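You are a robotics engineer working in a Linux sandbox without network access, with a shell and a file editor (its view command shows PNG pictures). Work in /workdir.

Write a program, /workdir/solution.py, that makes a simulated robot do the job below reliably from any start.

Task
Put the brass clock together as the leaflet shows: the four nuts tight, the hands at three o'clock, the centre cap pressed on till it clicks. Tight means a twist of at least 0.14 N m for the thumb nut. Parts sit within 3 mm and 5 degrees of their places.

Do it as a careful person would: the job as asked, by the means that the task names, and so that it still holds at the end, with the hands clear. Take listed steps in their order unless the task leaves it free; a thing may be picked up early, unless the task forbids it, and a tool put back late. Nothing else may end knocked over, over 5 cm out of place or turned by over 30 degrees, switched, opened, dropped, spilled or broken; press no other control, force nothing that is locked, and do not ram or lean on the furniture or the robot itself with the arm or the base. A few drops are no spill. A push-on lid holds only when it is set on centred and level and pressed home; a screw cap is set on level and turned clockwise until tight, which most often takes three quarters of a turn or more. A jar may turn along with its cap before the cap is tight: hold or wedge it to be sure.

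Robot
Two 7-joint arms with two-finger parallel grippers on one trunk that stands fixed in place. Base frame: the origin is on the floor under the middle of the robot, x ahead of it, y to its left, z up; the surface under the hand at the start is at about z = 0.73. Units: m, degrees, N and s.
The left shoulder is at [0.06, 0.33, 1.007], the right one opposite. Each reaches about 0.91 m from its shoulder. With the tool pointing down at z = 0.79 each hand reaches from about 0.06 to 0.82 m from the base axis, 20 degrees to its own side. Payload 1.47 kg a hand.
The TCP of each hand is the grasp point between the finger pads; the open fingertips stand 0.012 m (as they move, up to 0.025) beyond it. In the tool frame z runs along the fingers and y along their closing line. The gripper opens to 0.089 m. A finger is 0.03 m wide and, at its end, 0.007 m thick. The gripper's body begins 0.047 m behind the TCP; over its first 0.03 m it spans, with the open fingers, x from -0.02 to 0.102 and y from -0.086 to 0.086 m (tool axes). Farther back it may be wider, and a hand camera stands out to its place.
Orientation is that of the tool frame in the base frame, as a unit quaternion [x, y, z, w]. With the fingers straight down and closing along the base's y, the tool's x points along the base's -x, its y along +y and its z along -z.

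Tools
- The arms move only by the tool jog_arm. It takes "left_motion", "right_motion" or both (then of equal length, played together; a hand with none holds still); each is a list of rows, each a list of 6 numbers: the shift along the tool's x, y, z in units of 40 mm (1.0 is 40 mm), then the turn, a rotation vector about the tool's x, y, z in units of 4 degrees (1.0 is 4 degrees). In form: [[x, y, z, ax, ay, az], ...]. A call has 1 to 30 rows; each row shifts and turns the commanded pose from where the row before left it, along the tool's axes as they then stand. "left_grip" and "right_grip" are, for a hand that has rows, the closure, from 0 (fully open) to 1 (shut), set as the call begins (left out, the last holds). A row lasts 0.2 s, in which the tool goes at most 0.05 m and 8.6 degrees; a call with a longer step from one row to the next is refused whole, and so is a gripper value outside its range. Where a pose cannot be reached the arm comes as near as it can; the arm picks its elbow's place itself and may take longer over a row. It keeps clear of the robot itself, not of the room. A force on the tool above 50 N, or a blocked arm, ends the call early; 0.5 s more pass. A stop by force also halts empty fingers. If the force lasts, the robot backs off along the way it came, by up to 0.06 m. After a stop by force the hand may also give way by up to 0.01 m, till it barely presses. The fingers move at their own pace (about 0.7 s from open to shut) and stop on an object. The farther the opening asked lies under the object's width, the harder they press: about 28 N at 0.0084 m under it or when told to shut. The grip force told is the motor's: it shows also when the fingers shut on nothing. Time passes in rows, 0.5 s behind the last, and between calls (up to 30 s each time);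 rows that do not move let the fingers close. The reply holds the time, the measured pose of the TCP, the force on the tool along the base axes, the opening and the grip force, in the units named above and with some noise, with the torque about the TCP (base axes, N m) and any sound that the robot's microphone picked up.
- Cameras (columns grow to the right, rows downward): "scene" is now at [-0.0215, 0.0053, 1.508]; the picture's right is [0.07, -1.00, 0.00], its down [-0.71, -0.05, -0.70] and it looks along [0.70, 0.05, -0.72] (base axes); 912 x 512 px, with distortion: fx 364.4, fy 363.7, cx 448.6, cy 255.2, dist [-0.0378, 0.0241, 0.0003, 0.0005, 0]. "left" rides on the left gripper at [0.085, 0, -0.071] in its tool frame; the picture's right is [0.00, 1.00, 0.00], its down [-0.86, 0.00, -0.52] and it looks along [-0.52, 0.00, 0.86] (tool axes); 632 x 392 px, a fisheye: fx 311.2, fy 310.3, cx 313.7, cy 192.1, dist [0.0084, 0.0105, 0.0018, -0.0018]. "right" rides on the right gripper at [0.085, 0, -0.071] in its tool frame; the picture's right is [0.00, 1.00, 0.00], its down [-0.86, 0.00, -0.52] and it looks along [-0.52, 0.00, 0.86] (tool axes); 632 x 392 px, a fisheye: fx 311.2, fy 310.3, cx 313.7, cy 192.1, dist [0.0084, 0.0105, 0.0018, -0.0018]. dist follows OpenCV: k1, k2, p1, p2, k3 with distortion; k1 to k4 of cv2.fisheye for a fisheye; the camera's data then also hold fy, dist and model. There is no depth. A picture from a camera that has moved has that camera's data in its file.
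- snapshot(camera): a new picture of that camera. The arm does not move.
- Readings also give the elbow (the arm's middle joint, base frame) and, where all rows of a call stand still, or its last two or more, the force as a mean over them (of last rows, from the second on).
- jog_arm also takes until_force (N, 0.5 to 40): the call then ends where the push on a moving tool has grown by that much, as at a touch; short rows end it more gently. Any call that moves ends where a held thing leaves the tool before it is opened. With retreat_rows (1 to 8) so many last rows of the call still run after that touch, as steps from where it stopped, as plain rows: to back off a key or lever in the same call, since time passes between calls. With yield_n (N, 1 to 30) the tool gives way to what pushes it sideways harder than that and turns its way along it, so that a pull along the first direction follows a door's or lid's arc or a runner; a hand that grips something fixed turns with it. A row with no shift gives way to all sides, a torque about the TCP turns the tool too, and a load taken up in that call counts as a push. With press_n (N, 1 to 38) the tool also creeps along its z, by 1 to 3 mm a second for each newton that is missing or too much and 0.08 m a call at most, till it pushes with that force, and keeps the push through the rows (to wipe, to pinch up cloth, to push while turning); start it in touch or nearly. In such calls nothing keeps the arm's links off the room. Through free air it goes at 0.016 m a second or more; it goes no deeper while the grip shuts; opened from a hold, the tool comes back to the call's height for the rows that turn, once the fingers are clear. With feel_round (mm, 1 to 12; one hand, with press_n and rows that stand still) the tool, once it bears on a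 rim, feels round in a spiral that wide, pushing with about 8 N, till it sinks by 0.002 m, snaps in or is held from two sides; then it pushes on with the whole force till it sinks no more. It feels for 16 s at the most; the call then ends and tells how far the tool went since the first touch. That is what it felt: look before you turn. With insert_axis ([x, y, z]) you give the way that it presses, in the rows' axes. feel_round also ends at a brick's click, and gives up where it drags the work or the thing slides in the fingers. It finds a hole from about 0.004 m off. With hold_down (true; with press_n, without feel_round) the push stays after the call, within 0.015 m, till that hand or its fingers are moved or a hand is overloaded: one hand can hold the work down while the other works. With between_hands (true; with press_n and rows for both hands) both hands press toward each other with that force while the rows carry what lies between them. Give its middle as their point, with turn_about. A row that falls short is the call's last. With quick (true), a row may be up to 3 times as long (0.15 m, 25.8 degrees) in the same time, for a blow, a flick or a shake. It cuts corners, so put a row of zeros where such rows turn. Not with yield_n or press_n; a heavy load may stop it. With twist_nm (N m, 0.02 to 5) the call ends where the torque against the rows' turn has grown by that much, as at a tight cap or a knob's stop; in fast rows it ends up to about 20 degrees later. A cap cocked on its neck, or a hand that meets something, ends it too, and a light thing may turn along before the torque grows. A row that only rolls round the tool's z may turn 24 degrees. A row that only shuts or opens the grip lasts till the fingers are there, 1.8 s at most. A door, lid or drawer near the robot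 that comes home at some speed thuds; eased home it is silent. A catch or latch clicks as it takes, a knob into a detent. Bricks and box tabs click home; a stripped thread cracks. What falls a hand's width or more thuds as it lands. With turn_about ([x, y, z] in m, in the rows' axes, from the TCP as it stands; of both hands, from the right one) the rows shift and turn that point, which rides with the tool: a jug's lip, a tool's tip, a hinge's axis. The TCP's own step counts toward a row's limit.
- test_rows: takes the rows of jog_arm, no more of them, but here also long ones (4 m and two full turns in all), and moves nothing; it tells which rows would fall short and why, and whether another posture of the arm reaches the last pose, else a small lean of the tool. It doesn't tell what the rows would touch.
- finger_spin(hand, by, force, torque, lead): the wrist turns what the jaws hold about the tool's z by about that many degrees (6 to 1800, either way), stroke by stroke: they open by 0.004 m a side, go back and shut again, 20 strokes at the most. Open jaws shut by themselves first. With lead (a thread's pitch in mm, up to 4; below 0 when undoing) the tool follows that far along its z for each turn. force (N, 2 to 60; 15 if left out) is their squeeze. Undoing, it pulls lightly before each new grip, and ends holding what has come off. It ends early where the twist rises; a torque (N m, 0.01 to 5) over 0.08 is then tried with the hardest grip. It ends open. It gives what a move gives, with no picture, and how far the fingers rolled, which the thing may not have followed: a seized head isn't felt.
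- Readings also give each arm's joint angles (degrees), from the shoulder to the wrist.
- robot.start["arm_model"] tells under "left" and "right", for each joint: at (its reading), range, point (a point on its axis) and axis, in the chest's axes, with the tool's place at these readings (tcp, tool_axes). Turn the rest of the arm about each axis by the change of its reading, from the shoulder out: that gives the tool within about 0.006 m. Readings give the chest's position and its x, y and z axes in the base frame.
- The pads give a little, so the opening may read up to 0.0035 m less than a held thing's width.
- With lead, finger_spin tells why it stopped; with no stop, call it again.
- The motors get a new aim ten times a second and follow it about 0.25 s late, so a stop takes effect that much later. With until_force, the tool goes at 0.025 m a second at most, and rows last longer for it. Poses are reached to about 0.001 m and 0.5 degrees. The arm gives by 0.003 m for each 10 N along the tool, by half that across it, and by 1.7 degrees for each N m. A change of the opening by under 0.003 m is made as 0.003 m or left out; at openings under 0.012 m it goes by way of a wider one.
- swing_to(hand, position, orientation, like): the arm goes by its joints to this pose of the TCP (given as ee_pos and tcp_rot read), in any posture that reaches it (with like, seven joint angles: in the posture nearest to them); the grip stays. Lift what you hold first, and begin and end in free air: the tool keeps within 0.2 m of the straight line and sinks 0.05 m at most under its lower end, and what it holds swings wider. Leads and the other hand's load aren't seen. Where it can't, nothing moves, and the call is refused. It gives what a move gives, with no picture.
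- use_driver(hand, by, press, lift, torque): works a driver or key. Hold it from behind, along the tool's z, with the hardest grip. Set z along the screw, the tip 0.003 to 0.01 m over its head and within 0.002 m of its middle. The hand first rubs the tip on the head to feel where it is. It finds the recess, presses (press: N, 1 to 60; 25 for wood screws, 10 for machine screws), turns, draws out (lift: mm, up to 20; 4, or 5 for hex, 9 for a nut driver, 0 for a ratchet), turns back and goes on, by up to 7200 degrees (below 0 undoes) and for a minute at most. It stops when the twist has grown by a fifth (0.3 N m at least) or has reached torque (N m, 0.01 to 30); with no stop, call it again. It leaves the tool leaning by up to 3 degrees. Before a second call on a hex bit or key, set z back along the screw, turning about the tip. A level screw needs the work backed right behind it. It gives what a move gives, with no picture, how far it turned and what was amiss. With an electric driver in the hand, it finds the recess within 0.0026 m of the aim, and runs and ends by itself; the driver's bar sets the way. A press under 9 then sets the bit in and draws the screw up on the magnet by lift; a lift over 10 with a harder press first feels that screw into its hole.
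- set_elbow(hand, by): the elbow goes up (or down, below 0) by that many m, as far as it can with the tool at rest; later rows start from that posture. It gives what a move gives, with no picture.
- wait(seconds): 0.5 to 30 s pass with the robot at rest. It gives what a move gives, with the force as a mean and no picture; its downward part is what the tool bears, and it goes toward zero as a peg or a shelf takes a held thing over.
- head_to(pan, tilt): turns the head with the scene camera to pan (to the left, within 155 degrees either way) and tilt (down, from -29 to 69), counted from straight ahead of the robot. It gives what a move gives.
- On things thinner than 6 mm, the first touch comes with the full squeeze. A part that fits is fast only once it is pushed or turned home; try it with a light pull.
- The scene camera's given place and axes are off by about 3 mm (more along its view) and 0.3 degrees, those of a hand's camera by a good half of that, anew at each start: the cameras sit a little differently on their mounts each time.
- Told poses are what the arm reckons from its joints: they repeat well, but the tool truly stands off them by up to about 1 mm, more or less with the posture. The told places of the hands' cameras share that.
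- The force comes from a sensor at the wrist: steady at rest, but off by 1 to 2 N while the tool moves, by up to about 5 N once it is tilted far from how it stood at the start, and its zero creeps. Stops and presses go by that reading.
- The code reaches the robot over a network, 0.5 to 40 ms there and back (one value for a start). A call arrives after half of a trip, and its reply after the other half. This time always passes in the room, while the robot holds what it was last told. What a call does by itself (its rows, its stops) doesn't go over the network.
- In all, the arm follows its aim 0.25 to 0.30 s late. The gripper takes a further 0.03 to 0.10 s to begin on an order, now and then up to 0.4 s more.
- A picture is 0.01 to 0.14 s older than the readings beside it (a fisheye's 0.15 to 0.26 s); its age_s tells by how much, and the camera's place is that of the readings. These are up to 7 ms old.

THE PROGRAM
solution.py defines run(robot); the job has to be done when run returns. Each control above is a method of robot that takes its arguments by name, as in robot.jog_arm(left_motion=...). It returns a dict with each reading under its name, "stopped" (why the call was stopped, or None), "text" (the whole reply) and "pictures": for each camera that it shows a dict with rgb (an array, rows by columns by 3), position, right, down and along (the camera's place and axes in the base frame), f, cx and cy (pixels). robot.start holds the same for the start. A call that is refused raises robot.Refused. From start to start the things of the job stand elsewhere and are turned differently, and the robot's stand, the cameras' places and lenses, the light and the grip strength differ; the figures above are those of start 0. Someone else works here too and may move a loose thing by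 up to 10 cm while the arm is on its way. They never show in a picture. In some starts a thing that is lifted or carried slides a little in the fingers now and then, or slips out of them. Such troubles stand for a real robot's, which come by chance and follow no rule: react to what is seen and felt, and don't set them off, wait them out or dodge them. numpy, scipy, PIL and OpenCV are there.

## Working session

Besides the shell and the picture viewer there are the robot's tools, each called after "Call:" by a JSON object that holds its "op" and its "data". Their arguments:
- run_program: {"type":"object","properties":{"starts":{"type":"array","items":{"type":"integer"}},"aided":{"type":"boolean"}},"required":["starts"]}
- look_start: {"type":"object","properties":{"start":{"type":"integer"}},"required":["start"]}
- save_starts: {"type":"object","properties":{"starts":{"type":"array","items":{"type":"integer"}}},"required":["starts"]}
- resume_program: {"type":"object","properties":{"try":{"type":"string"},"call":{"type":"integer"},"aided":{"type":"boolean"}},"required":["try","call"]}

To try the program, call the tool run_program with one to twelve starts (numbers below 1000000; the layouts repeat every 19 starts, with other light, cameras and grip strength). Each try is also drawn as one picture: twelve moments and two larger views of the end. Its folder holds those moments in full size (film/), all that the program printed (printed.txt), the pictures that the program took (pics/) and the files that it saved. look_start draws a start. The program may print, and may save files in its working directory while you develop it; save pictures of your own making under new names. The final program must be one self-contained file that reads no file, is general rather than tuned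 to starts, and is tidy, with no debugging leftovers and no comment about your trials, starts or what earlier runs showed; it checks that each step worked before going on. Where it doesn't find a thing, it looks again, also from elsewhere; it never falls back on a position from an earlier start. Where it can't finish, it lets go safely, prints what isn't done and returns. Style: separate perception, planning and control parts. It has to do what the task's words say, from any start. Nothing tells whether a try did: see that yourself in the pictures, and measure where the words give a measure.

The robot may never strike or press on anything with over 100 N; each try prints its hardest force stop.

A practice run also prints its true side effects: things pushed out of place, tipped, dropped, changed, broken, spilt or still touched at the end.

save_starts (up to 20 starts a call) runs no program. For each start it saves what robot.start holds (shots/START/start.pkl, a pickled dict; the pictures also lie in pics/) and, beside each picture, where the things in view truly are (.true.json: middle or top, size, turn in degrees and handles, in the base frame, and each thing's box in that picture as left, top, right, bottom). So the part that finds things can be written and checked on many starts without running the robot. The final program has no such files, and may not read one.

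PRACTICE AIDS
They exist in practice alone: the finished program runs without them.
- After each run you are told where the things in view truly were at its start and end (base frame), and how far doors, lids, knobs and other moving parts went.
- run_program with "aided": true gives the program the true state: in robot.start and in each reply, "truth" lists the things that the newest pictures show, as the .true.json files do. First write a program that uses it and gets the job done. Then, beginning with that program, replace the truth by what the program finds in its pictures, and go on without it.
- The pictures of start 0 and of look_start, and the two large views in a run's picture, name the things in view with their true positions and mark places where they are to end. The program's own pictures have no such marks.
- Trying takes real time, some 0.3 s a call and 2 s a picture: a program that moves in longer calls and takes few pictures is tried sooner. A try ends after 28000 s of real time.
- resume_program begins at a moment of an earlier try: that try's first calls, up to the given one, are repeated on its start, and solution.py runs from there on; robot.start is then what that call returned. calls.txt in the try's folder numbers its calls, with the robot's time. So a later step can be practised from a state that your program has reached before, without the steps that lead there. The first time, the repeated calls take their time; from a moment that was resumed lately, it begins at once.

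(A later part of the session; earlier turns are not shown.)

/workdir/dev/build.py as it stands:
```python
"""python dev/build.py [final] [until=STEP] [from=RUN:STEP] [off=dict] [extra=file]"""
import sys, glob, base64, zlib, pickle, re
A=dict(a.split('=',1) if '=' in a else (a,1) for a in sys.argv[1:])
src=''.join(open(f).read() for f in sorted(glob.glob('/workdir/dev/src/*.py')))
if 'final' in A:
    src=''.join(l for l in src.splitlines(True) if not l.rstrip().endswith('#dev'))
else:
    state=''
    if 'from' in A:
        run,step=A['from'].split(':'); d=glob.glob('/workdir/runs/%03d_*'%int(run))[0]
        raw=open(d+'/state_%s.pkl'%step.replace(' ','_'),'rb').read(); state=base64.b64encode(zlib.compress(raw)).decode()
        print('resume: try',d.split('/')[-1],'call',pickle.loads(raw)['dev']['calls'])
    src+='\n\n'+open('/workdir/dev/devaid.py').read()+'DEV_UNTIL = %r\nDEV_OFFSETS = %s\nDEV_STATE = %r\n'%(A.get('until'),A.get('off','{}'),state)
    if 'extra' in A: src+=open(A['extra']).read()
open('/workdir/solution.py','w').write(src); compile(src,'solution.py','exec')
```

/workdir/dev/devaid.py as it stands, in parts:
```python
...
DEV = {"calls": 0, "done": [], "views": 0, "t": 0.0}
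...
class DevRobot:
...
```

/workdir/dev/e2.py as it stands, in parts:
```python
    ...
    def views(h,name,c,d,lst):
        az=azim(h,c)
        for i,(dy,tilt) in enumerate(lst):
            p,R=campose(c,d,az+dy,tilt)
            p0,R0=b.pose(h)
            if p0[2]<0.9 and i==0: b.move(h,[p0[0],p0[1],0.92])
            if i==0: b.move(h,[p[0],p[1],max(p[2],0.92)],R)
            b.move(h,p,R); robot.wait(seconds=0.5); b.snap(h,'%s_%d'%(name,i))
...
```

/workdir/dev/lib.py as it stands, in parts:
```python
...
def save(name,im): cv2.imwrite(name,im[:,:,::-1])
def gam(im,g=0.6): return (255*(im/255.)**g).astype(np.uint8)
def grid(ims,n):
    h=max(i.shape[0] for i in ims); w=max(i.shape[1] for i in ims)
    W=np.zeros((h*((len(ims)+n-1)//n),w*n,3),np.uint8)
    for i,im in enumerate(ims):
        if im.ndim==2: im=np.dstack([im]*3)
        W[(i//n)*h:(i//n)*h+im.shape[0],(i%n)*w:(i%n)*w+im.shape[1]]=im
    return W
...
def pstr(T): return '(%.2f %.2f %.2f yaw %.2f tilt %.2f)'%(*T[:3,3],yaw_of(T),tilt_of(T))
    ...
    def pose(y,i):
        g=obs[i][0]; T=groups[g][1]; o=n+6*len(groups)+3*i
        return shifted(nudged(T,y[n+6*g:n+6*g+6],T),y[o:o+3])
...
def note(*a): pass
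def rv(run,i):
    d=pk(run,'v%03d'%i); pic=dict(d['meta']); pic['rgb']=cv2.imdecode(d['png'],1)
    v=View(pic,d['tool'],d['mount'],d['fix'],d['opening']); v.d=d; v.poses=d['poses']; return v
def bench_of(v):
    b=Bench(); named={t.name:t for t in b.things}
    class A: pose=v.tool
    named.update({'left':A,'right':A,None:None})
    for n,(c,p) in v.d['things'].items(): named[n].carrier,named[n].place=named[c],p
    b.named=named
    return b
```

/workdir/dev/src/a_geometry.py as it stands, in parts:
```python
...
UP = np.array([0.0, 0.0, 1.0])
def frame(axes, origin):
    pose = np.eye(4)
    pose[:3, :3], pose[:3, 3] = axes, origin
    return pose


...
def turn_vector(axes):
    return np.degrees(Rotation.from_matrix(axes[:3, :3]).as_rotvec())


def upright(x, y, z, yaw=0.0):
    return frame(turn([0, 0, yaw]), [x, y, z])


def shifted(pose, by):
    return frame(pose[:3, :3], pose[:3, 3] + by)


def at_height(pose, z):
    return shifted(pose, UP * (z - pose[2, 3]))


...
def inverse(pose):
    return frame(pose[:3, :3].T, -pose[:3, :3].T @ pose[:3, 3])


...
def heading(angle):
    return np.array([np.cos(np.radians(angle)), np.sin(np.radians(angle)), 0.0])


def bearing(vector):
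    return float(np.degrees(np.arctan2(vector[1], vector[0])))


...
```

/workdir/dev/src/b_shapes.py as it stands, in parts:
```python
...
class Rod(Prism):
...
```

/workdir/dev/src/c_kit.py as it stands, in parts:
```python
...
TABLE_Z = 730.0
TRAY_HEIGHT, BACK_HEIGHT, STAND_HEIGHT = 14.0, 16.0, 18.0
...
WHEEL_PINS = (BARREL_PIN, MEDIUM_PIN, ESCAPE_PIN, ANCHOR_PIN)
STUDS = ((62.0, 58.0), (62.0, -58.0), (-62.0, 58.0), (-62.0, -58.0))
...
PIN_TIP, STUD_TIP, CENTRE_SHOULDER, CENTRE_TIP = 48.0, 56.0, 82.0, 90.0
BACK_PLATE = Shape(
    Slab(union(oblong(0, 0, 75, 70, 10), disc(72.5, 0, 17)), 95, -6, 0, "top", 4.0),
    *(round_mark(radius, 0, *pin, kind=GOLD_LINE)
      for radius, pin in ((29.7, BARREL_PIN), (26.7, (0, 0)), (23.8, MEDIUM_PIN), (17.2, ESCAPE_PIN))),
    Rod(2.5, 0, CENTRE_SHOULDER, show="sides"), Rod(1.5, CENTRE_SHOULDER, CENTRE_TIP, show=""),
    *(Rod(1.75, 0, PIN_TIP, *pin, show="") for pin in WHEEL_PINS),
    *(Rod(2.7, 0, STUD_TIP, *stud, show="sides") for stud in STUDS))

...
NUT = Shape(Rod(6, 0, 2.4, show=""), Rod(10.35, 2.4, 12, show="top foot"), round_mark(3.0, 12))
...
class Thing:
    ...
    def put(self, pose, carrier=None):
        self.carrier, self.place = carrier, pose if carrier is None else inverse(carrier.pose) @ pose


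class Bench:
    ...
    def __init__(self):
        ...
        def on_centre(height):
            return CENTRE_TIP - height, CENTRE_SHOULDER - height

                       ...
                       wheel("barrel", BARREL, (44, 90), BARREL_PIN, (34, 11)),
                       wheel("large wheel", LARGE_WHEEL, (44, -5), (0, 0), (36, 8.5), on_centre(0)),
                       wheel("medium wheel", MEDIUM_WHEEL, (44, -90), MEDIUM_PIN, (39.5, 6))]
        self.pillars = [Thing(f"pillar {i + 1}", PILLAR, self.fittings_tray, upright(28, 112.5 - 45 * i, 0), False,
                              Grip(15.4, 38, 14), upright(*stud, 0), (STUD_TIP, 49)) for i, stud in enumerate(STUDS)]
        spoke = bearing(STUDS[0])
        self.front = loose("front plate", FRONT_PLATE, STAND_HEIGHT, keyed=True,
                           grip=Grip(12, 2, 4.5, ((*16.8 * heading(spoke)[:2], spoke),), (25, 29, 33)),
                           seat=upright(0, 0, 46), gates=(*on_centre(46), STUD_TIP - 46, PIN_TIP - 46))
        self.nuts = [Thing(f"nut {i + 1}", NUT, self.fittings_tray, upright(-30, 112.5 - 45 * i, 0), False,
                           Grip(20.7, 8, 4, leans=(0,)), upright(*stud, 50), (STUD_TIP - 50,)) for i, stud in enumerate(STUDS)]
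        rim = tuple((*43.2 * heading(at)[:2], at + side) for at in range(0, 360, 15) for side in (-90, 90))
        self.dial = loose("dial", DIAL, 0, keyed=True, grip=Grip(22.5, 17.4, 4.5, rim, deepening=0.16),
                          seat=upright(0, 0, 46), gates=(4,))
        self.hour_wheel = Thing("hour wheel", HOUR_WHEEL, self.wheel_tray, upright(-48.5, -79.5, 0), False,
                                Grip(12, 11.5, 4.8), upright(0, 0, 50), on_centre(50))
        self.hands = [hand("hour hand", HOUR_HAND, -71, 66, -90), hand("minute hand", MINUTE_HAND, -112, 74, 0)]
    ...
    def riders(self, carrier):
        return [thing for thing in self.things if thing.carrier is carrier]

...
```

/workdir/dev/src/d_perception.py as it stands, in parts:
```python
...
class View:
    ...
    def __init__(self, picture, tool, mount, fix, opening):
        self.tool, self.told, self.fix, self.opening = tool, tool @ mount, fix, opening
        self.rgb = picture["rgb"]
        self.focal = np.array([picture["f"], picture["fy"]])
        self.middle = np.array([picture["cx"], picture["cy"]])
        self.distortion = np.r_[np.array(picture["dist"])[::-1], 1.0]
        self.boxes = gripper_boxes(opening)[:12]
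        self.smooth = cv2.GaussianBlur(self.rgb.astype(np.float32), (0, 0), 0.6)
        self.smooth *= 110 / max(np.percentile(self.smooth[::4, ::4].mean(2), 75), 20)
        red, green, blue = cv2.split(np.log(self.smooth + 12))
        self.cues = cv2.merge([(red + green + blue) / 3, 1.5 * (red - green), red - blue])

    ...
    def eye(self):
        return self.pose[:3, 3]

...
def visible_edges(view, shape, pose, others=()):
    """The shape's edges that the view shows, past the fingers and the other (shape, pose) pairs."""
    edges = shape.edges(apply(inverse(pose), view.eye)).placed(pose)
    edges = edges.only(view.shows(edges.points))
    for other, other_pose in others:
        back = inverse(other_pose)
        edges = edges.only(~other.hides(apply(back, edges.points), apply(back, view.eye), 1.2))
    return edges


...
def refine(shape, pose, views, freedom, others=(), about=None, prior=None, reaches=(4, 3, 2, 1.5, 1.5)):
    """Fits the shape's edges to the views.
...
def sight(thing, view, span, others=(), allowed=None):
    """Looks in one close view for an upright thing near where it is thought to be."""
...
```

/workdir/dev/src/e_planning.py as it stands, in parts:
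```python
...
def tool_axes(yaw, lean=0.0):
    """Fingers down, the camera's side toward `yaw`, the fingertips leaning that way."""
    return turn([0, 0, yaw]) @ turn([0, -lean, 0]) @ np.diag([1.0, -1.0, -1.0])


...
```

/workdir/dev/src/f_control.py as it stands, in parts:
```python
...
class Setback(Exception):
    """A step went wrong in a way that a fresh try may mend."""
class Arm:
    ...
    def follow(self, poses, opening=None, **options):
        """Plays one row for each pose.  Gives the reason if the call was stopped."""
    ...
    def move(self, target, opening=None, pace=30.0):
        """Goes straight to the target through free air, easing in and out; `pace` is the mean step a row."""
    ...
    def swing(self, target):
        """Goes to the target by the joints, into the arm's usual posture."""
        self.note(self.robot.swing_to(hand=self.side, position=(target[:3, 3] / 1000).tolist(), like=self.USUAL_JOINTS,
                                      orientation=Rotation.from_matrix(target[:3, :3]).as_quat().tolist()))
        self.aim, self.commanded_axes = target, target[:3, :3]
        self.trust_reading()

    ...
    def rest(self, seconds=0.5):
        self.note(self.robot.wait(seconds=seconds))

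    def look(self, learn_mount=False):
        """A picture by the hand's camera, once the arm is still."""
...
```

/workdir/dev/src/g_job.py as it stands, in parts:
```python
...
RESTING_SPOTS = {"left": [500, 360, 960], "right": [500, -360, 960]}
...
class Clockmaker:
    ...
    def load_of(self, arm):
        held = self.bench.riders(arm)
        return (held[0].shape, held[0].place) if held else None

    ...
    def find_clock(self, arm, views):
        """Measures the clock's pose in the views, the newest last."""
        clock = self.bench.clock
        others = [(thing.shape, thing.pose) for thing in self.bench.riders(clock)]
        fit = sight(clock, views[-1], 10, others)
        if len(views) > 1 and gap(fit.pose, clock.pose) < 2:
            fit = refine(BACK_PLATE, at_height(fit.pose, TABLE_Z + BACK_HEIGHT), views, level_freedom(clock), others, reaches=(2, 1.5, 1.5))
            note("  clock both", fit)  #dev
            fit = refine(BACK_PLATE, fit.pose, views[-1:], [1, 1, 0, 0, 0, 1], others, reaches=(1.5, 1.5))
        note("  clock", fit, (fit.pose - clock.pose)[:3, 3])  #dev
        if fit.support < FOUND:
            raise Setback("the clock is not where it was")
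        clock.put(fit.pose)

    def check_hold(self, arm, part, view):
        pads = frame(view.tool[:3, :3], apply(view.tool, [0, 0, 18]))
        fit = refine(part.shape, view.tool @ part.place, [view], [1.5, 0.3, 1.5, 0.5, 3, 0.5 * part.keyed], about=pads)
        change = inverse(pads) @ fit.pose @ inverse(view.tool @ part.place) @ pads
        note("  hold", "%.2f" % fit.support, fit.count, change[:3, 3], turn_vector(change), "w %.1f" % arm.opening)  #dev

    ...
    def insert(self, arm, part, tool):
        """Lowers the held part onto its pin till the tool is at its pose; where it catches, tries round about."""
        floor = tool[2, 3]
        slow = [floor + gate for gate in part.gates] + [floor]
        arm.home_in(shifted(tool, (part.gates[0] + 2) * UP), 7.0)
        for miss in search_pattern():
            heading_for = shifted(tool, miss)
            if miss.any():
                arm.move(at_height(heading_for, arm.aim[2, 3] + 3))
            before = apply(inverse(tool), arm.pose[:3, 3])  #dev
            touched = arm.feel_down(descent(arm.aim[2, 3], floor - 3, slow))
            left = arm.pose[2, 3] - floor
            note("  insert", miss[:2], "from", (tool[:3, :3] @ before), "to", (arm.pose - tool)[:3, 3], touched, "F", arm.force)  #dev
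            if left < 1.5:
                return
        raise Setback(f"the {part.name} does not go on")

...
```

View /workdir/pics/a.png

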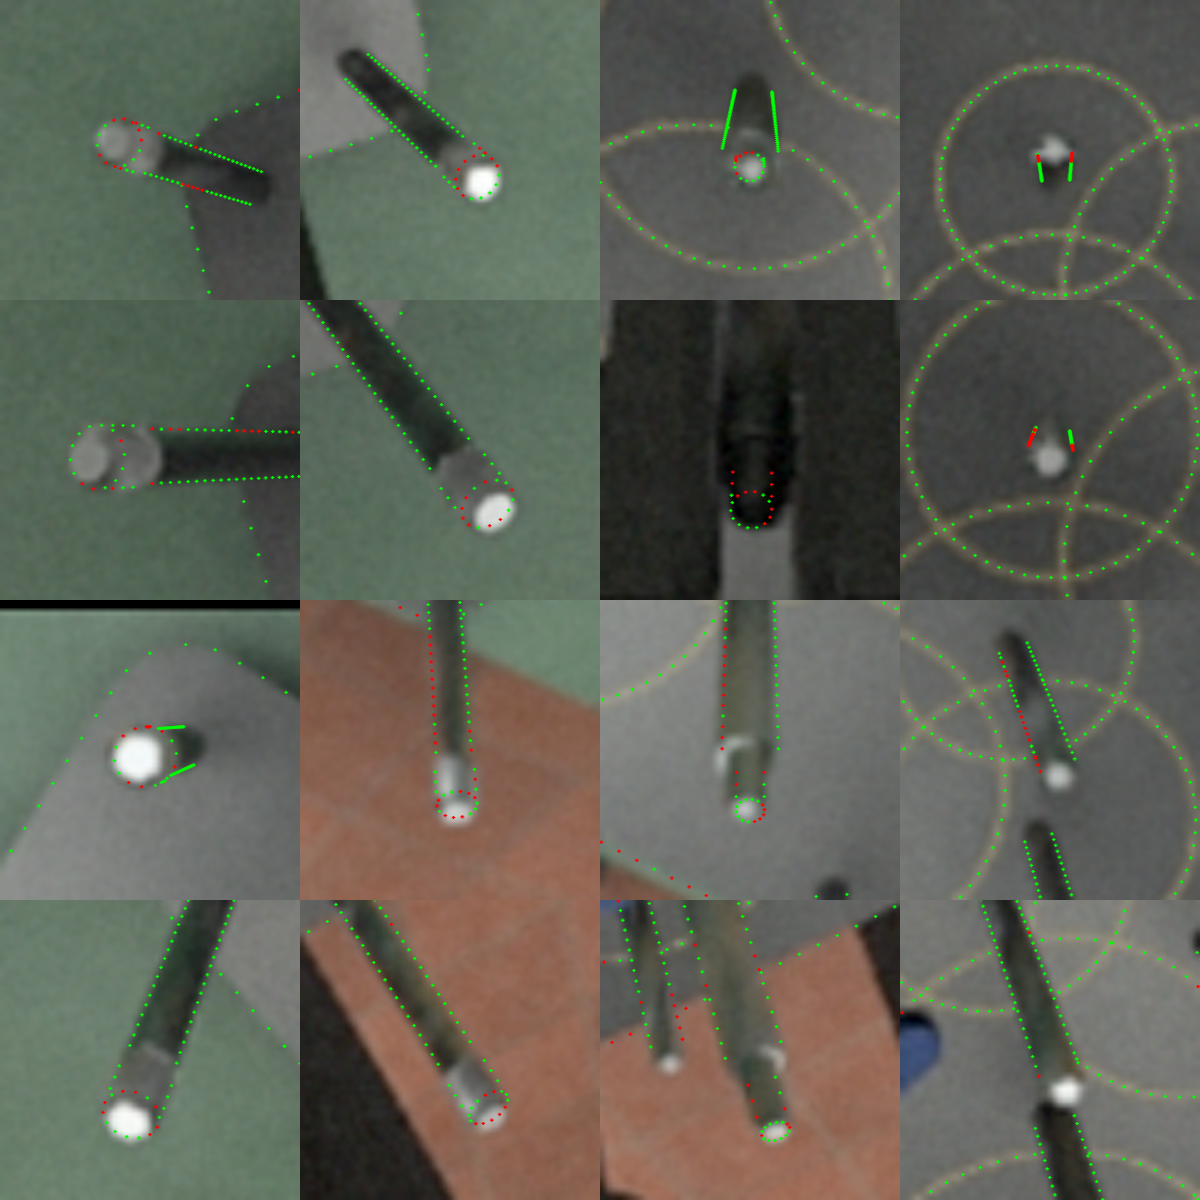

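```bash
cd /workdir; python - <<'E'
p='/workdir/dev/src/c_kit.py'; s=open(p).read()
s=s.replace('''    Rod(2.5, 0, CENTRE_SHOULDER, show="sides"), Rod(1.5, CENTRE_SHOULDER, CENTRE_TIP, show=""),
    *(Rod(1.75, 0, PIN_TIP, *pin, show="") for pin in WHEEL_PINS),
    *(Rod(2.7, 0, STUD_TIP, *stud, show="sides") for stud in STUDS))''','''    Rod(2.75, 0, CENTRE_SHOULDER, show="sides"), Rod(1.4, CENTRE_SHOULDER, CENTRE_TIP),
    *(Rod(2.05, 0, PIN_TIP - 3, *pin, show="sides") for pin in WHEEL_PINS),
    *(solid for stud in STUDS for solid in (Rod(2.65, 0, 47, *stud, show="sides"), Rod(2.9, 47, 53, *stud, show=""),
                                            Rod(2.1, 53, STUD_TIP, *stud, show="top"))))''')
s=s.replace("gates=(*on_centre(46), STUD_TIP - 46, PIN_TIP - 46))","gates=(*on_centre(46), STUD_TIP - 46, 6, PIN_TIP - 46))")
open(p,'w').write(s)
p='/workdir/dev/src/g_job.py'; s=open(p).read()
s=s.replace('''        others = [(thing.shape, thing.pose) for thing in self.bench.riders(clock)]
        fit = sight(clock, views[-1], 10, others)''','''        others = [(thing.shape, thing.pose) for thing in self.bench.riders(clock)]
        for view in views:
            view.load = self.load_of(arm)
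        fit = sight(clock, views[-1], 10, others)''')
s=s.replace('''            if left < 1.5:
                return
''','''            if part is self.bench.front or part is self.bench.dial:  #dev
                self.check_hold(arm, part, arm.look())  #dev
            if left < 1.5:
                return
''')
open(p,'w').write(s)
p='/workdir/dev/src/d_perception.py'; s=open(p).read()
s=s.replace('''        self.rgb = picture["rgb"]
''','''        self.rgb, self.load = picture["rgb"], None
''')
s=s.replace('''    for other, other_pose in others:
        back = inverse(other_pose)''','''    if view.load is not None and view.load[0] is not shape:
        others = [*others, (view.load[0], view.tool @ view.load[1])]
    for other, other_pose in others:
        back = inverse(other_pose)''')
open(p,'w').write(s)
E
cat > /tmp/a.py <<'E'
exec(open('/workdir/dev/lib.py').read())
for run,ii in ((8,(15,16,17,20,21,22,25,26,27,30,31,32,35,36,37)),(10,(40,41,42,45,46,47,50,51,52)),(11,(55,56,57,60,61))):
  for i in ii:
    v=rv(run,i); b=bench_of(v); oth=[(t.shape,t.pose) for t in b.riders(b.clock)]
    h=b.riders(b.named['left']); v.load=(h[0].shape,h[0].place) if h else None
    f=refine(BACK_PLATE,at_height(b.clock.pose,746),[v],[2,2,1,0,0,2],oth)
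    f2=refine(BACK_PLATE,at_height(b.clock.pose,746),[v],[2,2,0,0,0,2],oth)
    print(i,v.d['side'],pstr(f.pose)[:-11],'%.2f'%f.support,f.count,pstr(f2.pose)[:-11],'%.2f'%f2.support)
E
python /tmp/a.py
```

```text
15 left (606.91 19.42 745.52 yaw -1.76 0.90 865 (607.01 19.42 746.00 yaw -1.76 0.90
16 left (606.81 19.64 745.31 yaw -1.75 0.91 789 (607.04 19.61 746.00 yaw -1.72 0.89
17 left (606.72 19.62 745.34 yaw -1.74 0.89 789 (606.90 19.61 746.00 yaw -1.70 0.90
20 left (606.87 19.40 745.21 yaw -1.89 0.87 744 (607.01 19.37 746.00 yaw -1.81 0.87
21 left (606.78 19.52 745.01 yaw -1.87 0.87 569 (607.03 19.48 746.00 yaw -1.71 0.85
22 left (606.71 19.58 745.29 yaw -1.84 0.86 655 (606.93 19.53 746.00 yaw -1.69 0.85
25 left (606.66 18.97 745.38 yaw -1.77 0.89 584 (606.71 18.96 746.00 yaw -1.76 0.89
26 left (606.79 19.09 745.32 yaw -1.77 0.89 504 (606.91 19.07 746.00 yaw -1.69 0.87
27 left (606.68 19.14 744.89 yaw -1.78 0.83 513 (606.76 19.15 746.00 yaw -1.73 0.80
30 left (606.73 19.13 744.89 yaw -1.83 0.83 494 (606.79 19.14 746.00 yaw -1.79 0.83
31 left (606.76 19.28 744.98 yaw -1.82 0.82 535 (606.79 19.29 746.00 yaw -1.80 0.83
32 left (606.76 19.45 745.94 yaw -1.80 0.72 492 (606.77 19.45 746.00 yaw -1.80 0.71
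35 left (606.96 19.23 745.20 yaw -1.73 0.76 486 (606.96 19.23 746.00 yaw -1.73 0.77
36 left (607.20 19.25 745.33 yaw -1.76 0.78 450 (607.22 19.20 746.00 yaw -1.77 0.76
37 left (607.17 19.12 745.69 yaw -1.81 0.73 446 (607.18 19.08 746.00 yaw -1.82 0.72
40 left (606.86 19.55 745.76 yaw -1.83 0.70 446 (606.88 19.56 746.00 yaw -1.84 0.70
41 left (607.00 19.88 745.46 yaw -1.88 0.82 392 (607.13 19.91 746.00 yaw -1.93 0.79
42 left (606.98 20.07 745.45 yaw -1.91 0.75 386 (607.07 20.11 746.00 yaw -1.95 0.73
45 right (606.95 19.74 746.88 yaw -1.30 0.72 473 (606.87 19.70 746.00 yaw -1.35 0.67
46 right (606.90 20.03 745.62 yaw -1.32 0.74 389 (607.09 20.08 746.00 yaw -1.23 0.72
47 right (607.17 19.98 745.96 yaw -1.19 0.66 351 (607.20 19.98 746.00 yaw -1.19 0.66
50 right (606.91 19.68 746.29 yaw -1.39 0.79 383 (606.90 19.60 746.00 yaw -1.38 0.79
51 right (606.98 19.84 746.43 yaw -1.48 0.72 409 (606.87 19.72 746.00 yaw -1.44 0.72
52 right (606.81 19.66 746.30 yaw -1.45 0.70 359 (606.79 19.55 746.00 yaw -1.45 0.70
55 right (607.09 19.89 746.44 yaw -1.30 0.81 144 (606.98 19.75 746.00 yaw -1.36 0.80
56 right (606.86 19.85 745.57 yaw -1.50 0.71 207 (606.97 19.74 746.00 yaw -1.58 0.65
57 right (606.68 20.21 745.73 yaw -1.16 0.59 166 (606.68 20.22 746.00 yaw -1.19 0.58
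60 right (607.03 19.60 745.54 yaw -1.31 0.64 171 (607.09 19.63 746.00 yaw -1.34 0.65
61 right (606.73 19.75 747.19 yaw -1.60 0.83 99 (606.68 19.89 746.00 yaw -1.43 0.69
```

```bash
cd /workdir; python - <<'E'
p='/workdir/dev/src/g_job.py'; s=open(p).read()
s=s.replace('''            raise Setback("the clock is not where it was")
        clock.put(fit.pose)
''','''            raise Setback("the clock is not where it was")
        clock.put(at_height(fit.pose, TABLE_Z + BACK_HEIGHT))
''')
open(p,'w').write(s)
E
python dev/build.py "from=11:pillar 4" "until=nut 1"
```

```text
resume: try 011_start0 call 380
```

Call:
{"op": "resume_program", "data": {"try": "011_start0", "call": 380, "aided": true}}

```text
start 0: the program ran to its end; ended at 878 s after 130 calls; force stops 0; side effects: none; picture: runs/012_start0/film.png
truly, at the start (base frame, m): clock back plate middle [0.798, 0.038, 0.783], turned -108.0 degrees; spring barrel middle [0.72, 0.416, 0.767], turned -77.0 degrees; escape wheel middle [0.65, 0.308, 0.767], turned -77.0 degrees; clock anchor middle [0.63, 0.392, 0.767], turned -77.0 degrees; large clock wheel middle [0.741, 0.324, 0.767], turned -77.0 degrees; medium clock wheel middle [0.761, 0.241, 0.767], turned -77.0 degrees; hour wheel middle [0.668, 0.23, 0.752], turned -77.0 degrees; clock pillar middle [0.651, -0.107, 0.767], turned -95.0 degrees; clock pillar middle [0.647, -0.152, 0.767], turned -95.0 degrees; clock pillar middle [0.644, -0.196, 0.767], turned -95.0 degrees; clock pillar middle [0.64, -0.241, 0.767], turned -95.0 degrees; hour hand middle [0.616, -0.288, 0.748], turned -95.0 degrees; minute hand middle [0.62, -0.33, 0.748], turned -95.0 degrees; clock front plate middle [0.798, -0.14, 0.752], turned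 -90.0 degrees; clock dial middle [0.824, -0.324, 0.739], turned -110.0 degrees; thumb nut middle [0.593, -0.102, 0.75], turned -95.0 degrees
truly, at the end (base frame, m): clock back plate middle [0.615, 0.021, 0.783], turned -91.0 degrees; spring barrel middle [0.576, 0.039, 0.769], turned -122.0 degrees; escape wheel middle [0.641, 0.01, 0.769], turned -85.0 degrees; clock anchor middle [0.65, 0.039, 0.769], turned -104.0 degrees; large clock wheel middle [0.607, 0.02, 0.769], turned -102.0 degrees; medium clock wheel middle [0.619, -0.01, 0.769], turned -116.0 degrees; hour wheel middle [0.668, 0.23, 0.752], turned -77.0 degrees; clock pillar middle [0.67, 0.078, 0.769], turned -85.0 degrees; clock pillar middle [0.668, -0.039, 0.769], turned -84.0 degrees; clock pillar middle [0.546, 0.08, 0.769], turned -69.0 degrees; clock pillar middle [0.544, -0.036, 0.769], turned -84.0 degrees; hour hand middle [0.616, -0.289, 0.748], turned -95.0 degrees; minute hand middle [0.619, -0.33, 0.748], turned -95.0 degrees; clock front plate middle [0.615, 0.021, 0.796], turned -91.0 degrees; clock dial middle [0.824, -0.324, 0.739], turned -110.0 degrees; thumb nut middle [0.67, 0.078, 0.801], turned 86.0 degrees
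```

```bash
cd /workdir; cat runs/012*/notes.txt runs/012*/printed.txt
```

```text
c384 v58 take front plate right yaw 43 lean 25 (790.44 -140.32 747.60 yaw -0.08) s0.98 n559 [0.27 0.79 -0.19]
c393 v59   gripped w 10.7 off [1.07 -0.36 0.84] F [0.10 -0.10 -0.30]
c393 v59   both (790.40 -140.26 747.28 yaw -0.07) s0.83 n878 last (790.26 -139.90 747.28 yaw -0.11) s0.77 n322 in hand [-25.97 -0.29 15.31] plan [-24.90 0.00 15.82]
c398 v60   hold 0.79 324 [0.02 -0.15 0.24] [-0.19 -0.27 -0.05] w 10.7
c398 v60   clock (606.37 19.71 745.78 yaw -1.50) s0.62 n180 [-0.76 -0.11 0.09]
c402 v61   hold 0.80 324 [0.03 -0.12 0.24] [-0.26 -0.20 -0.14] w 10.7
c402 v61   clock both (606.37 19.88 746.04 yaw -1.37) s0.67 n262
c402 v61   clock (606.35 19.95 746.04 yaw -1.32) s0.67 n92 [-0.03 0.24 0.04]
c407 v61   insert [0.00 0.00] from [0.39 -0.66 45.74] to [0.69 -0.06 2.64] True F [0.10 0.00 -2.00]
c409 v62   hold 0.80 323 [-0.01 -0.04 0.35] [-0.14 -0.33 0.17] w 11.1
c411 v62   insert [0.70 0.00] from [0.99 0.44 5.14] to [1.09 0.04 2.54] True F [-0.50 0.30 -2.30]
c413 v63   hold 0.82 323 [-0.06 -0.09 0.25] [-0.41 0.03 0.03] w 11.1
c415 v63   insert [0.35 0.61] from [0.79 0.14 5.74] to [0.79 0.04 2.64] True F [0.20 -0.10 -2.10]
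c417 v64   hold 0.80 324 [-0.03 -0.07 0.35] [-0.22 -0.39 0.05] w 11.1
c419 v64   insert [-0.35 0.61] from [1.09 0.14 5.74] to [0.99 0.44 2.54] True F [0.40 0.10 -2.20]
c421 v65   hold 0.81 323 [-0.10 -0.12 0.28] [-0.43 -0.00 -0.07] w 10.7
c423 v65   insert [-0.70 0.00] from [0.59 -0.16 5.34] to [0.19 -0.06 1.94] True F [0.20 0.00 -2.60]
c425 v66   hold 0.79 324 [-0.06 -0.12 0.30] [-0.30 -0.24 -0.02] w 10.7
c427 v66   insert [-0.35 -0.61] from [0.49 -0.26 5.94] to [0.79 -0.36 2.44] True F [0.00 0.00 -2.20]
c429 v67   hold 0.82 325 [-0.09 -0.12 0.33] [-0.41 -0.14 -0.08] w 10.7
c431 v67   insert [0.35 -0.61] from [0.79 -0.16 5.94] to [0.79 -0.16 2.44] True F [-0.80 0.60 -2.30]
c433 v68   hold 0.81 324 [-0.08 -0.10 0.36] [-0.33 -0.40 0.00] w 10.7
c435 v68   insert [1.40 0.00] from [0.99 0.54 4.84] to [1.39 0.74 2.94] True F [-3.70 -1.20 -1.50]
c437 v69   hold 0.80 323 [-0.17 -0.12 0.26] [-0.39 -0.08 -0.04] w 10.7
c439 v69   insert [1.13 0.82] from [1.19 1.14 4.74] to [1.39 0.84 3.84] True F [-3.50 -1.10 -1.90]
c441 v70   hold 0.80 322 [-0.26 -0.10 0.18] [-0.12 0.14 0.02] w 11.1
c443 v70   insert [0.43 1.33] from [1.19 0.84 7.04] to [1.29 0.84 3.64] True F [-0.10 -0.30 -2.40]
c445 v71   hold 0.80 324 [-0.31 -0.13 0.19] [-0.41 0.15 -0.12] w 10.7
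c447 v71   insert [-0.43 1.33] from [1.09 0.94 6.44] to [0.59 1.14 -0.46] True F [0.20 -0.30 -1.70]
c449 v72   hold 0.82 323 [-0.33 -0.10 0.27] [-0.27 -0.13 -0.08] w 10.7
c454 v73   clock (606.64 19.79 746.04 yaw -1.46) s0.69 n198 [0.29 -0.16 0.04]
c454 v73   seated 0.88 (0.25 0.76 -0.17 yaw -0.01)
c454 v73 == done front plate t=641
c459 v74 take nut 1 left yaw -34 lean 0 (592.59 -103.07 743.45 yaw -4.23) s0.95 n73 [0.76 -1.43 -0.04]
c468 v75   gripped w 21.8 off [0.01 0.70 0.31] F [-0.60 -0.40 0.30]
c468 v75   both (592.65 -103.35 744.09 yaw -4.23) s0.87 n140 last (592.29 -103.40 744.09 yaw -4.23) s0.97 n67 in hand [-0.16 -0.16 20.29] plan [0.00 0.00 21.24]
c473 v76   hold 0.99 68 [-0.70 0.04 0.71] [0.12 -0.11 0.00] w 21.8
c473 v76   clock (606.68 19.76 745.88 yaw -1.52) s0.64 n199 [0.04 -0.03 -0.12]
c477 v77   hold 1.00 68 [-0.62 0.03 0.61] [0.06 -0.24 0.00] w 21.8
c477 v77   clock both (606.80 19.97 745.94 yaw -1.68) s0.66 n359
c477 v77   clock (606.83 20.02 745.94 yaw -1.72) s0.73 n160 [0.16 0.26 -0.06]
c482 v77   nut on [0.30 -0.22 7.41] True [-0.40 0.00 -0.50]
c485 v78   spin [-0.50 0.18 6.21] 163.56 32.90 None strokes: 3 t 699.50
c488 v79   spin [0.70 0.48 5.21] 163.32 32.90 None strokes: 3 t 727.50
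c491 v80   spin [-0.40 0.88 4.51] 162.98 32.90 None strokes: 3 t 755.80
c494 v81   spin [-0.30 0.88 3.11] 162.98 32.90 None strokes: 3 t 783.50
c497 v82   spin [0.40 0.68 2.11] 162.87 32.90 None strokes: 3 t 811.20
c500 v83   spin [-0.60 1.28 0.61] 162.98 32.90 None strokes: 3 t 838.90
c503 v84   spin [-0.60 0.78 -0.29] 8.03 33.70 the twist at the wrist rose to the torque asked for stopped: the twist at the wrist rose to the torque asked for t 872.10
c510 v86   clock (607.31 20.03 745.90 yaw -1.53) s0.67 n164 [0.47 0.01 -0.10]
c510 v86   seated 0.95 (0.02 0.11 0.17 yaw -0.00)
c510 v86 == done nut 1 t=878
```

```bash
cd /workdir; grep -A1 -E '^(485|500|503) ' runs/012*/log.txt | cut -c1-1500 | sed 's/| right_ee.*right_joint angles[^|]*//'; cat > /tmp/a.py <<'E'
exec(open('/workdir/dev/lib.py').read())
ims=[]
for i in (62,72,73,77,78,86):
    v=rv(12,i); ims.append(gam(v.rgb,0.8))
save('pics/a.png',grid(ims,3))
for i in range(77,87):
    v=rv(12,i); b=bench_of(v); n=b.nuts[0]
    T=b.clock.pose@n.seat; best=None
    for dz in range(-1,9):
        f=refine(NUT,shifted(T,dz*UP),[v],[0.2,0.2,1,0,0,0])
        if best is None or f.support>best.support: best=f
    print(i,(best.pose-T)[:3,3],'%.2f'%best.support,best.count, [ (t['turned'] if 'turned' in t else t) for t in v.d['truth'] if 'nut' in str(t)][:1])
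E
python /tmp/a.py | cut -c1-300
```

```text
485 finger_spin {'hand': 'left', 'by': 360, 'force': 15, 'torque': 0.17, 'lead': 1.0}
   time_s: 699.5 | left_ee_pos: [0.6701, 0.0761, 0.8305] | left_tcp_rot: [0.143, 0.99, 0.002, 0.004] | left_force: [-0.6, 0.4, 0.1] | left_mean force: [-0.51, 0.16, -0.43] | left_wrist_torque: [-0.08, -0.08, -0.01] | left_grip_width: 0.0329 | left_gripper_force: 0.1 | left_joint angles: [-0.6, 51.7, 36.9, 72.1, -31.6, 65.7, -158.1] | fingers rolled: 360.0 | strokes: 3
--
500 finger_spin {'hand': 'left', 'by': 360, 'force': 15, 'torque': 0.17, 'lead': 1.0}
   time_s: 838.9 | left_ee_pos: [0.67, 0.0772, 0.8249] | left_tcp_rot: [0.148, 0.989, -0.003, 0.005] | left_force: [0.0, 0.2, -0.2] | left_mean force: [-0.1, 0.18, -0.37] | left_wrist_torque: [-0.03, 0.02, -0.01] | left_grip_width: 0.0329 | left_gripper_force: 0.0 | left_joint angles: [0.0, 51.2, 35.0, 73.1, -29.6, 63.9, -159.7] | fingers rolled: 360.0 | strokes: 3
--
503 finger_spin {'hand': 'left', 'by': 360, 'force': 15, 'torque': 0.17, 'lead': 1.0}
   time_s: 872.1 | left_ee_pos: [0.67, 0.0767, 0.824] | left_tcp_rot: [0.998, 0.07, 0.004, 0.002] | left_force: [-0.4, 0.0, 0.0] | left_mean force: [-0.19, 0.18, -0.09] | left_wrist_torque: [0.0, -0.04, 0.0] | left_grip_width: 0.0337 | left_gripper_force: 0.0 | left_joint angles: [23.9, 45.9, -2.0, 73.9, 1.7, 59.8, 29.7] | fingers rolled: 206.0 | strokes: 4 | stopped: the twist at the wrist rose to the torque asked for
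77 [-0.08 -0.08  9.12] 0.36 69 [{'name': 'minute hand', 'centre': [0.619, -0.33, 0.748], 'size': [0.014, 0.057, 0.008], 'yaw': -95.0, 'tilt': 0, 'foot_top_z': [0.744, 0.752]}]
78 [-0.17 -0.31  7.13] 0.96 68 [{'name': 'minute hand', 'centre': [0.619, -0.33, 0.748], 'size': [0.014, 0.057, 0.008], 'yaw': -95.0, 'tilt': 0, 'foot_top_z': [0.744, 0.752]}]
79 [-0.05 -0.23  3.83] 0.81 74 [{'name': 'minute hand', 'centre': [0.619, -0.33, 0.748], 'size': [0.014, 0.057, 0.008], 'yaw': -95.0, 'tilt': 0, 'foot_top_z': [0.744, 0.752]}]
80 [ 0.03 -0.09  2.66] 0.82 74 [{'name': 'minute hand', 'centre': [0.619, -0.33, 0.748], 'size': [0.014, 0.057, 0.008], 'yaw': -95.0, 'tilt': 0, 'foot_top_z': [0.744, 0.752]}]
81 [-0.   -0.09  1.93] 0.82 74 [{'name': 'minute hand', 'centre': [0.619, -0.33, 0.748], 'size': [0.014, 0.057, 0.008], 'yaw': -95.0, 'tilt': 0, 'foot_top_z': [0.744, 0.752]}]
82 [ 0.03 -0.04  0.84] 0.89 74 [{'name': 'minute hand', 'centre': [0.619, -0.33, 0.748], 'size': [0.014, 0.057, 0.008], 'yaw': -95.0, 'tilt': 0, 'foot_top_z': [0.744, 0.752]}]
83 [ 0.01 -0.03 -0.16] 0.86 74 [{'name': 'minute hand', 'centre': [0.619, -0.33, 0.748], 'size': [0.014, 0.057, 0.008], 'yaw': -95.0, 'tilt': 0, 'foot_top_z': [0.744, 0.752]}]
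84 [ 0.02 -0.   -1.2 ] 0.81 74 [{'name': 'minute hand', 'centre': [0.619, -0.33, 0.748], 'size': [0.014, 0.057, 0.008], 'yaw': -95.0, 'tilt': 0, 'foot_top_z': [0.744, 0.752]}]
85 [-0.05  0.24 -0.36] 0.96 74 [{'name': 'minute hand', 'centre': [0.619, -0.33, 0.748], 'size': [0.014, 0.057, 0.008], 'yaw': -95.0, 'tilt': 0, 'foot_top_z': [0.744, 0.752]}]
86 [0.14 0.25 0.04] 0.93 74 [{'name': 'minute hand', 'centre': [0.619, -0.33, 0.748], 'size': [0.014, 0.057, 0.008], 'yaw': -95.0, 'tilt': 0, 'foot_top_z': [0.744, 0.752]}]
```

View /workdir/pics/a.png

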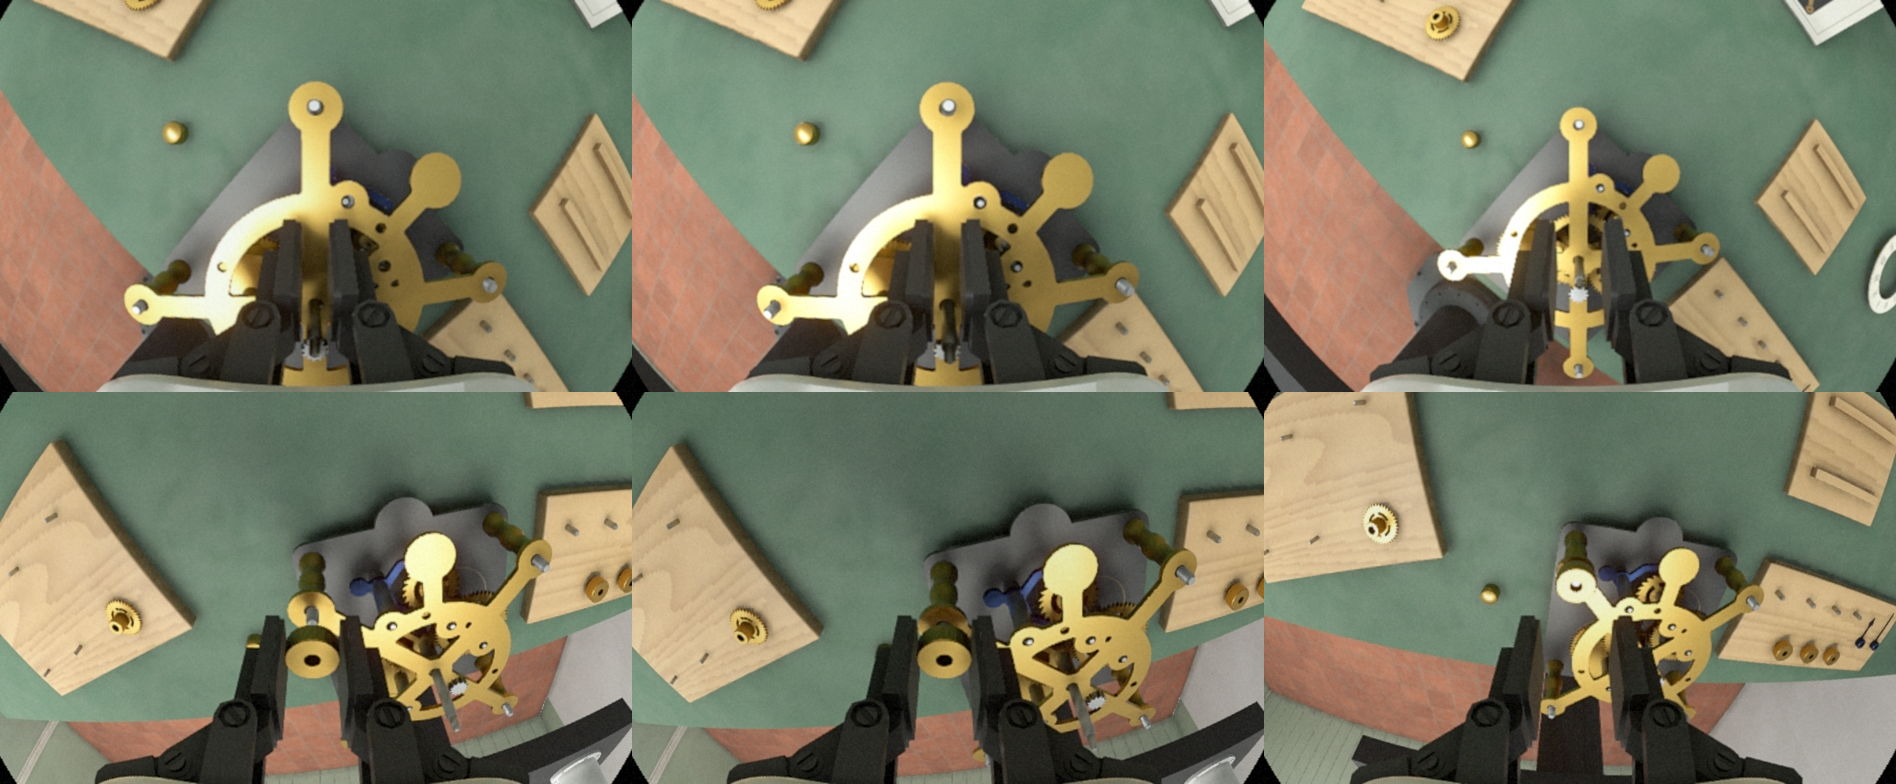

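```bash
cd /workdir; cat > dev/x1.py <<'E'

def run(robot):
    robot = DevRobot(robot); maker = Clockmaker(robot); DEV["maker"] = maker
    out = {}
    for side, spot in (("right", [600, 0, 930]), ("left", [620, 40, 930])):
        arm = maker.arms[side]
        if side == "right":
            maker.arms["left"].swing(frame(tool_axes(0), RESTING_SPOTS["left"]))
        else:
            maker.arms["right"].move(frame(tool_axes(0), RESTING_SPOTS["right"]))
        arm.swing(frame(tool_axes(0), RESTING_SPOTS[side]))
        T = frame(tool_axes(30 if side == "right" else -20), spot)
        arm.move(T); T = shifted(T, -20 * UP); arm.move(T, pace=5.0); arm.rest()
        def rec(tag):
            out.setdefault(side + tag, []).append(np.r_[(arm.aim - T)[:3, 3], (arm.read - T)[:3, 3], arm.reply[side + "_joint angles"]])
        for ax in (0, 1):
            for k in (1, 2, 3, 4, 3, 2, 1, 0, -1, -2, -3, -4, -2, 0):
                arm.follow([shifted(T, 0.5 * k * np.eye(3)[ax])]); rec("sweep%d" % ax)
        ring = [np.zeros(3)] + [0.7 * heading(a) for a in (0, 120, 240, 60, 180, 300)]
        for h, wig in ((3, 0), (8, 0), (3, 1)):
            for m in ring:
                P = shifted(T, m); rows = [shifted(P, h * UP)] * 2
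                if wig: rows += [shifted(P, h * UP + r * heading(a)) for r, a in ((2, 0), (2, 90), (1.6, 180), (1.6, 270), (1.2, 0), (1.0, 90), (0.7, 180), (0.5, 270))]
                rows += [shifted(P, z * UP) for z in np.arange(h - 1, -0.1, -1)]
                arm.follow(rows); rec("h%d w%d" % (h, wig))
        t = arm.reply["time_s"]
        note(side, [l for l in arm.reply["text"].split("\n") if "allow a turn" in l])
        for a in (170, -170, 170, 0):
            r0 = bearing(arm.aim[:3, 0]) - bearing(T[:3, 0]); r0 = out.get("roll", 0); n = int(np.ceil(abs(a - r0) / 23.5))
            arm.follow([T @ upright(0, 0, 0, x) for x in np.linspace(r0, a, n + 1)[1:]]); out["roll"] = a
            note("roll", a, arm.reply["time_s"] - t, (arm.read - T)[:3, 3], turn_vector(inverse(arm.aim) @ arm.read), arm.reply[side + "_joint angles"], arm.reply["stopped"]); t = arm.reply["time_s"]
    pickle.dump(out, open("out.pkl", "wb"))
E
python dev/build.py extra=dev/x1.py
```

```text
(no output)
```

Call:
{"op": "run_program", "data": {"starts": [0,3,9], "aided": true}}

```text
start 0: the program ran to its end; ended at 191 s after 116 calls; force stops 0; side effects: none; picture: runs/013_start0/film.png
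truly, at the start (base frame, m): clock back plate middle [0.798, 0.038, 0.783], turned -108.0 degrees; spring barrel middle [0.72, 0.416, 0.767], turned -77.0 degrees; escape wheel middle [0.65, 0.308, 0.767], turned -77.0 degrees; clock anchor middle [0.63, 0.392, 0.767], turned -77.0 degrees; large clock wheel middle [0.741, 0.324, 0.767], turned -77.0 degrees; medium clock wheel middle [0.761, 0.241, 0.767], turned -77.0 degrees; hour wheel middle [0.668, 0.23, 0.752], turned -77.0 degrees; clock pillar middle [0.651, -0.107, 0.767], turned -95.0 degrees; clock pillar middle [0.647, -0.152, 0.767], turned -95.0 degrees; clock pillar middle [0.644, -0.196, 0.767], turned -95.0 degrees; clock pillar middle [0.64, -0.241, 0.767], turned -95.0 degrees; hour hand middle [0.616, -0.288, 0.748], turned -95.0 degrees; minute hand middle [0.62, -0.33, 0.748], turned -95.0 degrees; clock front plate middle [0.798, -0.14, 0.752], turned -90.0 degrees; clock dial middle [0.824, -0.324, 0.739], turned -110.0 degrees; thumb nut middle [0.593, -0.102, 0.75], turned -95.0 degrees
truly, at the end (base frame, m): clock back plate middle [0.798, 0.038, 0.783], turned -108.0 degrees; spring barrel middle [0.72, 0.416, 0.767], turned -77.0 degrees; escape wheel middle [0.65, 0.308, 0.767], turned -77.0 degrees; clock anchor middle [0.63, 0.392, 0.767], turned -77.0 degrees; large clock wheel middle [0.741, 0.324, 0.767], turned -77.0 degrees; medium clock wheel middle [0.761, 0.241, 0.767], turned -77.0 degrees; hour wheel middle [0.668, 0.23, 0.752], turned -77.0 degrees; clock pillar middle [0.651, -0.107, 0.767], turned -95.0 degrees; clock pillar middle [0.647, -0.152, 0.767], turned -95.0 degrees; clock pillar middle [0.644, -0.196, 0.767], turned -95.0 degrees; clock pillar middle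 [0.64, -0.241, 0.767], turned -95.0 degrees; hour hand middle [0.616, -0.288, 0.748], turned -95.0 degrees; minute hand middle [0.62, -0.33, 0.748], turned -95.0 degrees; clock front plate middle [0.798, -0.14, 0.752], turned -90.0 degrees; clock dial middle [0.824, -0.324, 0.739], turned -110.0 degrees; thumb nut middle [0.593, -0.102, 0.75], turned -95.0 degrees

start 3: the program ran to its end; ended at 191 s after 116 calls; force stops 0; side effects: none; picture: runs/013_start3/film.png
truly, at the start (base frame, m): clock back plate middle [0.757, 0.065, 0.783], turned -99.0 degrees; spring barrel middle [0.711, 0.409, 0.767], turned -93.0 degrees; escape wheel middle [0.613, 0.324, 0.767], turned -93.0 degrees; clock anchor middle [0.618, 0.411, 0.767], turned -93.0 degrees; large clock wheel middle [0.706, 0.314, 0.767], turned -93.0 degrees; medium clock wheel middle [0.701, 0.229, 0.767], turned -93.0 degrees; hour wheel middle [0.609, 0.245, 0.752], turned -93.0 degrees; clock pillar middle [0.632, -0.123, 0.767], turned -93.0 degrees; clock pillar middle [0.63, -0.168, 0.767], turned -93.0 degrees; clock pillar middle [0.627, -0.213, 0.767], turned -93.0 degrees; clock pillar middle [0.625, -0.258, 0.767], turned -93.0 degrees; hour hand middle [0.602, -0.306, 0.748], turned -93.0 degrees; minute hand middle [0.606, -0.347, 0.748], turned -93.0 degrees; clock front plate middle [0.756, -0.14, 0.752], turned -91.0 degrees; clock dial middle [0.801, -0.341, 0.739], turned -109.0 degrees; thumb nut middle [0.574, -0.12, 0.75], turned -93.0 degrees
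truly, at the end (base frame, m): clock back plate middle [0.757, 0.065, 0.783], turned -99.0 degrees; spring barrel middle [0.711, 0.409, 0.767], turned -93.0 degrees; escape wheel middle [0.613, 0.324, 0.767], turned -93.0 degrees; clock anchor middle [0.618, 0.411, 0.767], turned -93.0 degrees; large clock wheel middle [0.706, 0.314, 0.767], turned -93.0 degrees; medium clock wheel middle [0.701, 0.229, 0.767], turned -93.0 degrees; hour wheel middle [0.609, 0.245, 0.752], turned -93.0 degrees; clock pillar middle [0.632, -0.123, 0.767], turned -93.0 degrees; clock pillar middle [0.63, -0.168, 0.767], turned -93.0 degrees; clock pillar middle [0.627, -0.213, 0.767], turned -93.0 degrees; clock pillar middle [0.625, -0.258, 0.767], turned -93.0 degrees; hour hand middle [0.602, -0.306, 0.748], turned -93.0 degrees; minute hand middle [0.606, -0.347, 0.748], turned -93.0 degrees; clock front plate middle [0.756, -0.14, 0.752], turned -91.0 degrees; clock dial middle [0.801, -0.341, 0.739], turned -109.0 degrees; thumb nut middle [0.574, -0.12, 0.75], turned -93.0 degrees

start 9: the program ran to its end; ended at 189 s after 116 calls; force stops 0; side effects: none; picture: runs/013_start9/film.png
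truly, at the start (base frame, m): clock back plate middle [0.701, 0.041, 0.783], turned -94.0 degrees; spring barrel middle [0.667, 0.406, 0.767], turned -83.0 degrees; escape wheel middle [0.587, 0.305, 0.767], turned -83.0 degrees; clock anchor middle [0.575, 0.391, 0.767], turned -83.0 degrees; large clock wheel middle [0.679, 0.312, 0.767], turned -83.0 degrees; medium clock wheel middle [0.69, 0.228, 0.767], turned -83.0 degrees; hour wheel middle [0.597, 0.226, 0.752], turned -83.0 degrees; clock pillar middle [0.656, -0.098, 0.767], turned -87.0 degrees; clock pillar middle [0.658, -0.143, 0.767], turned -87.0 degrees; clock pillar middle [0.661, -0.188, 0.767], turned -87.0 degrees; clock pillar middle [0.663, -0.233, 0.767], turned -87.0 degrees; hour hand middle [0.646, -0.283, 0.748], turned -87.0 degrees; minute hand middle [0.654, -0.323, 0.748], turned -87.0 degrees; clock front plate middle [0.819, -0.139, 0.752], turned -86.0 degrees; clock dial middle [0.772, -0.312, 0.739], turned -97.0 degrees; thumb nut middle [0.598, -0.101, 0.75], turned -87.0 degrees
truly, at the end (base frame, m): clock back plate middle [0.701, 0.041, 0.783], turned -94.0 degrees; spring barrel middle [0.667, 0.406, 0.767], turned -83.0 degrees; escape wheel middle [0.587, 0.305, 0.767], turned -83.0 degrees; clock anchor middle [0.575, 0.391, 0.767], turned -83.0 degrees; large clock wheel middle [0.679, 0.312, 0.767], turned -83.0 degrees; medium clock wheel middle [0.69, 0.228, 0.767], turned -83.0 degrees; hour wheel middle [0.597, 0.226, 0.752], turned -83.0 degrees; clock pillar middle [0.656, -0.098, 0.767], turned -87.0 degrees; clock pillar middle [0.658, -0.143, 0.767], turned -87.0 degrees; clock pillar middle [0.661, -0.188, 0.767], turned -87.0 degrees; clock pillar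 middle [0.663, -0.233, 0.767], turned -87.0 degrees; hour hand middle [0.646, -0.283, 0.748], turned -87.0 degrees; minute hand middle [0.654, -0.323, 0.748], turned -87.0 degrees; clock front plate middle [0.819, -0.139, 0.752], turned -86.0 degrees; clock dial middle [0.772, -0.312, 0.739], turned -97.0 degrees; thumb nut middle [0.598, -0.101, 0.75], turned -87.0 degrees
```

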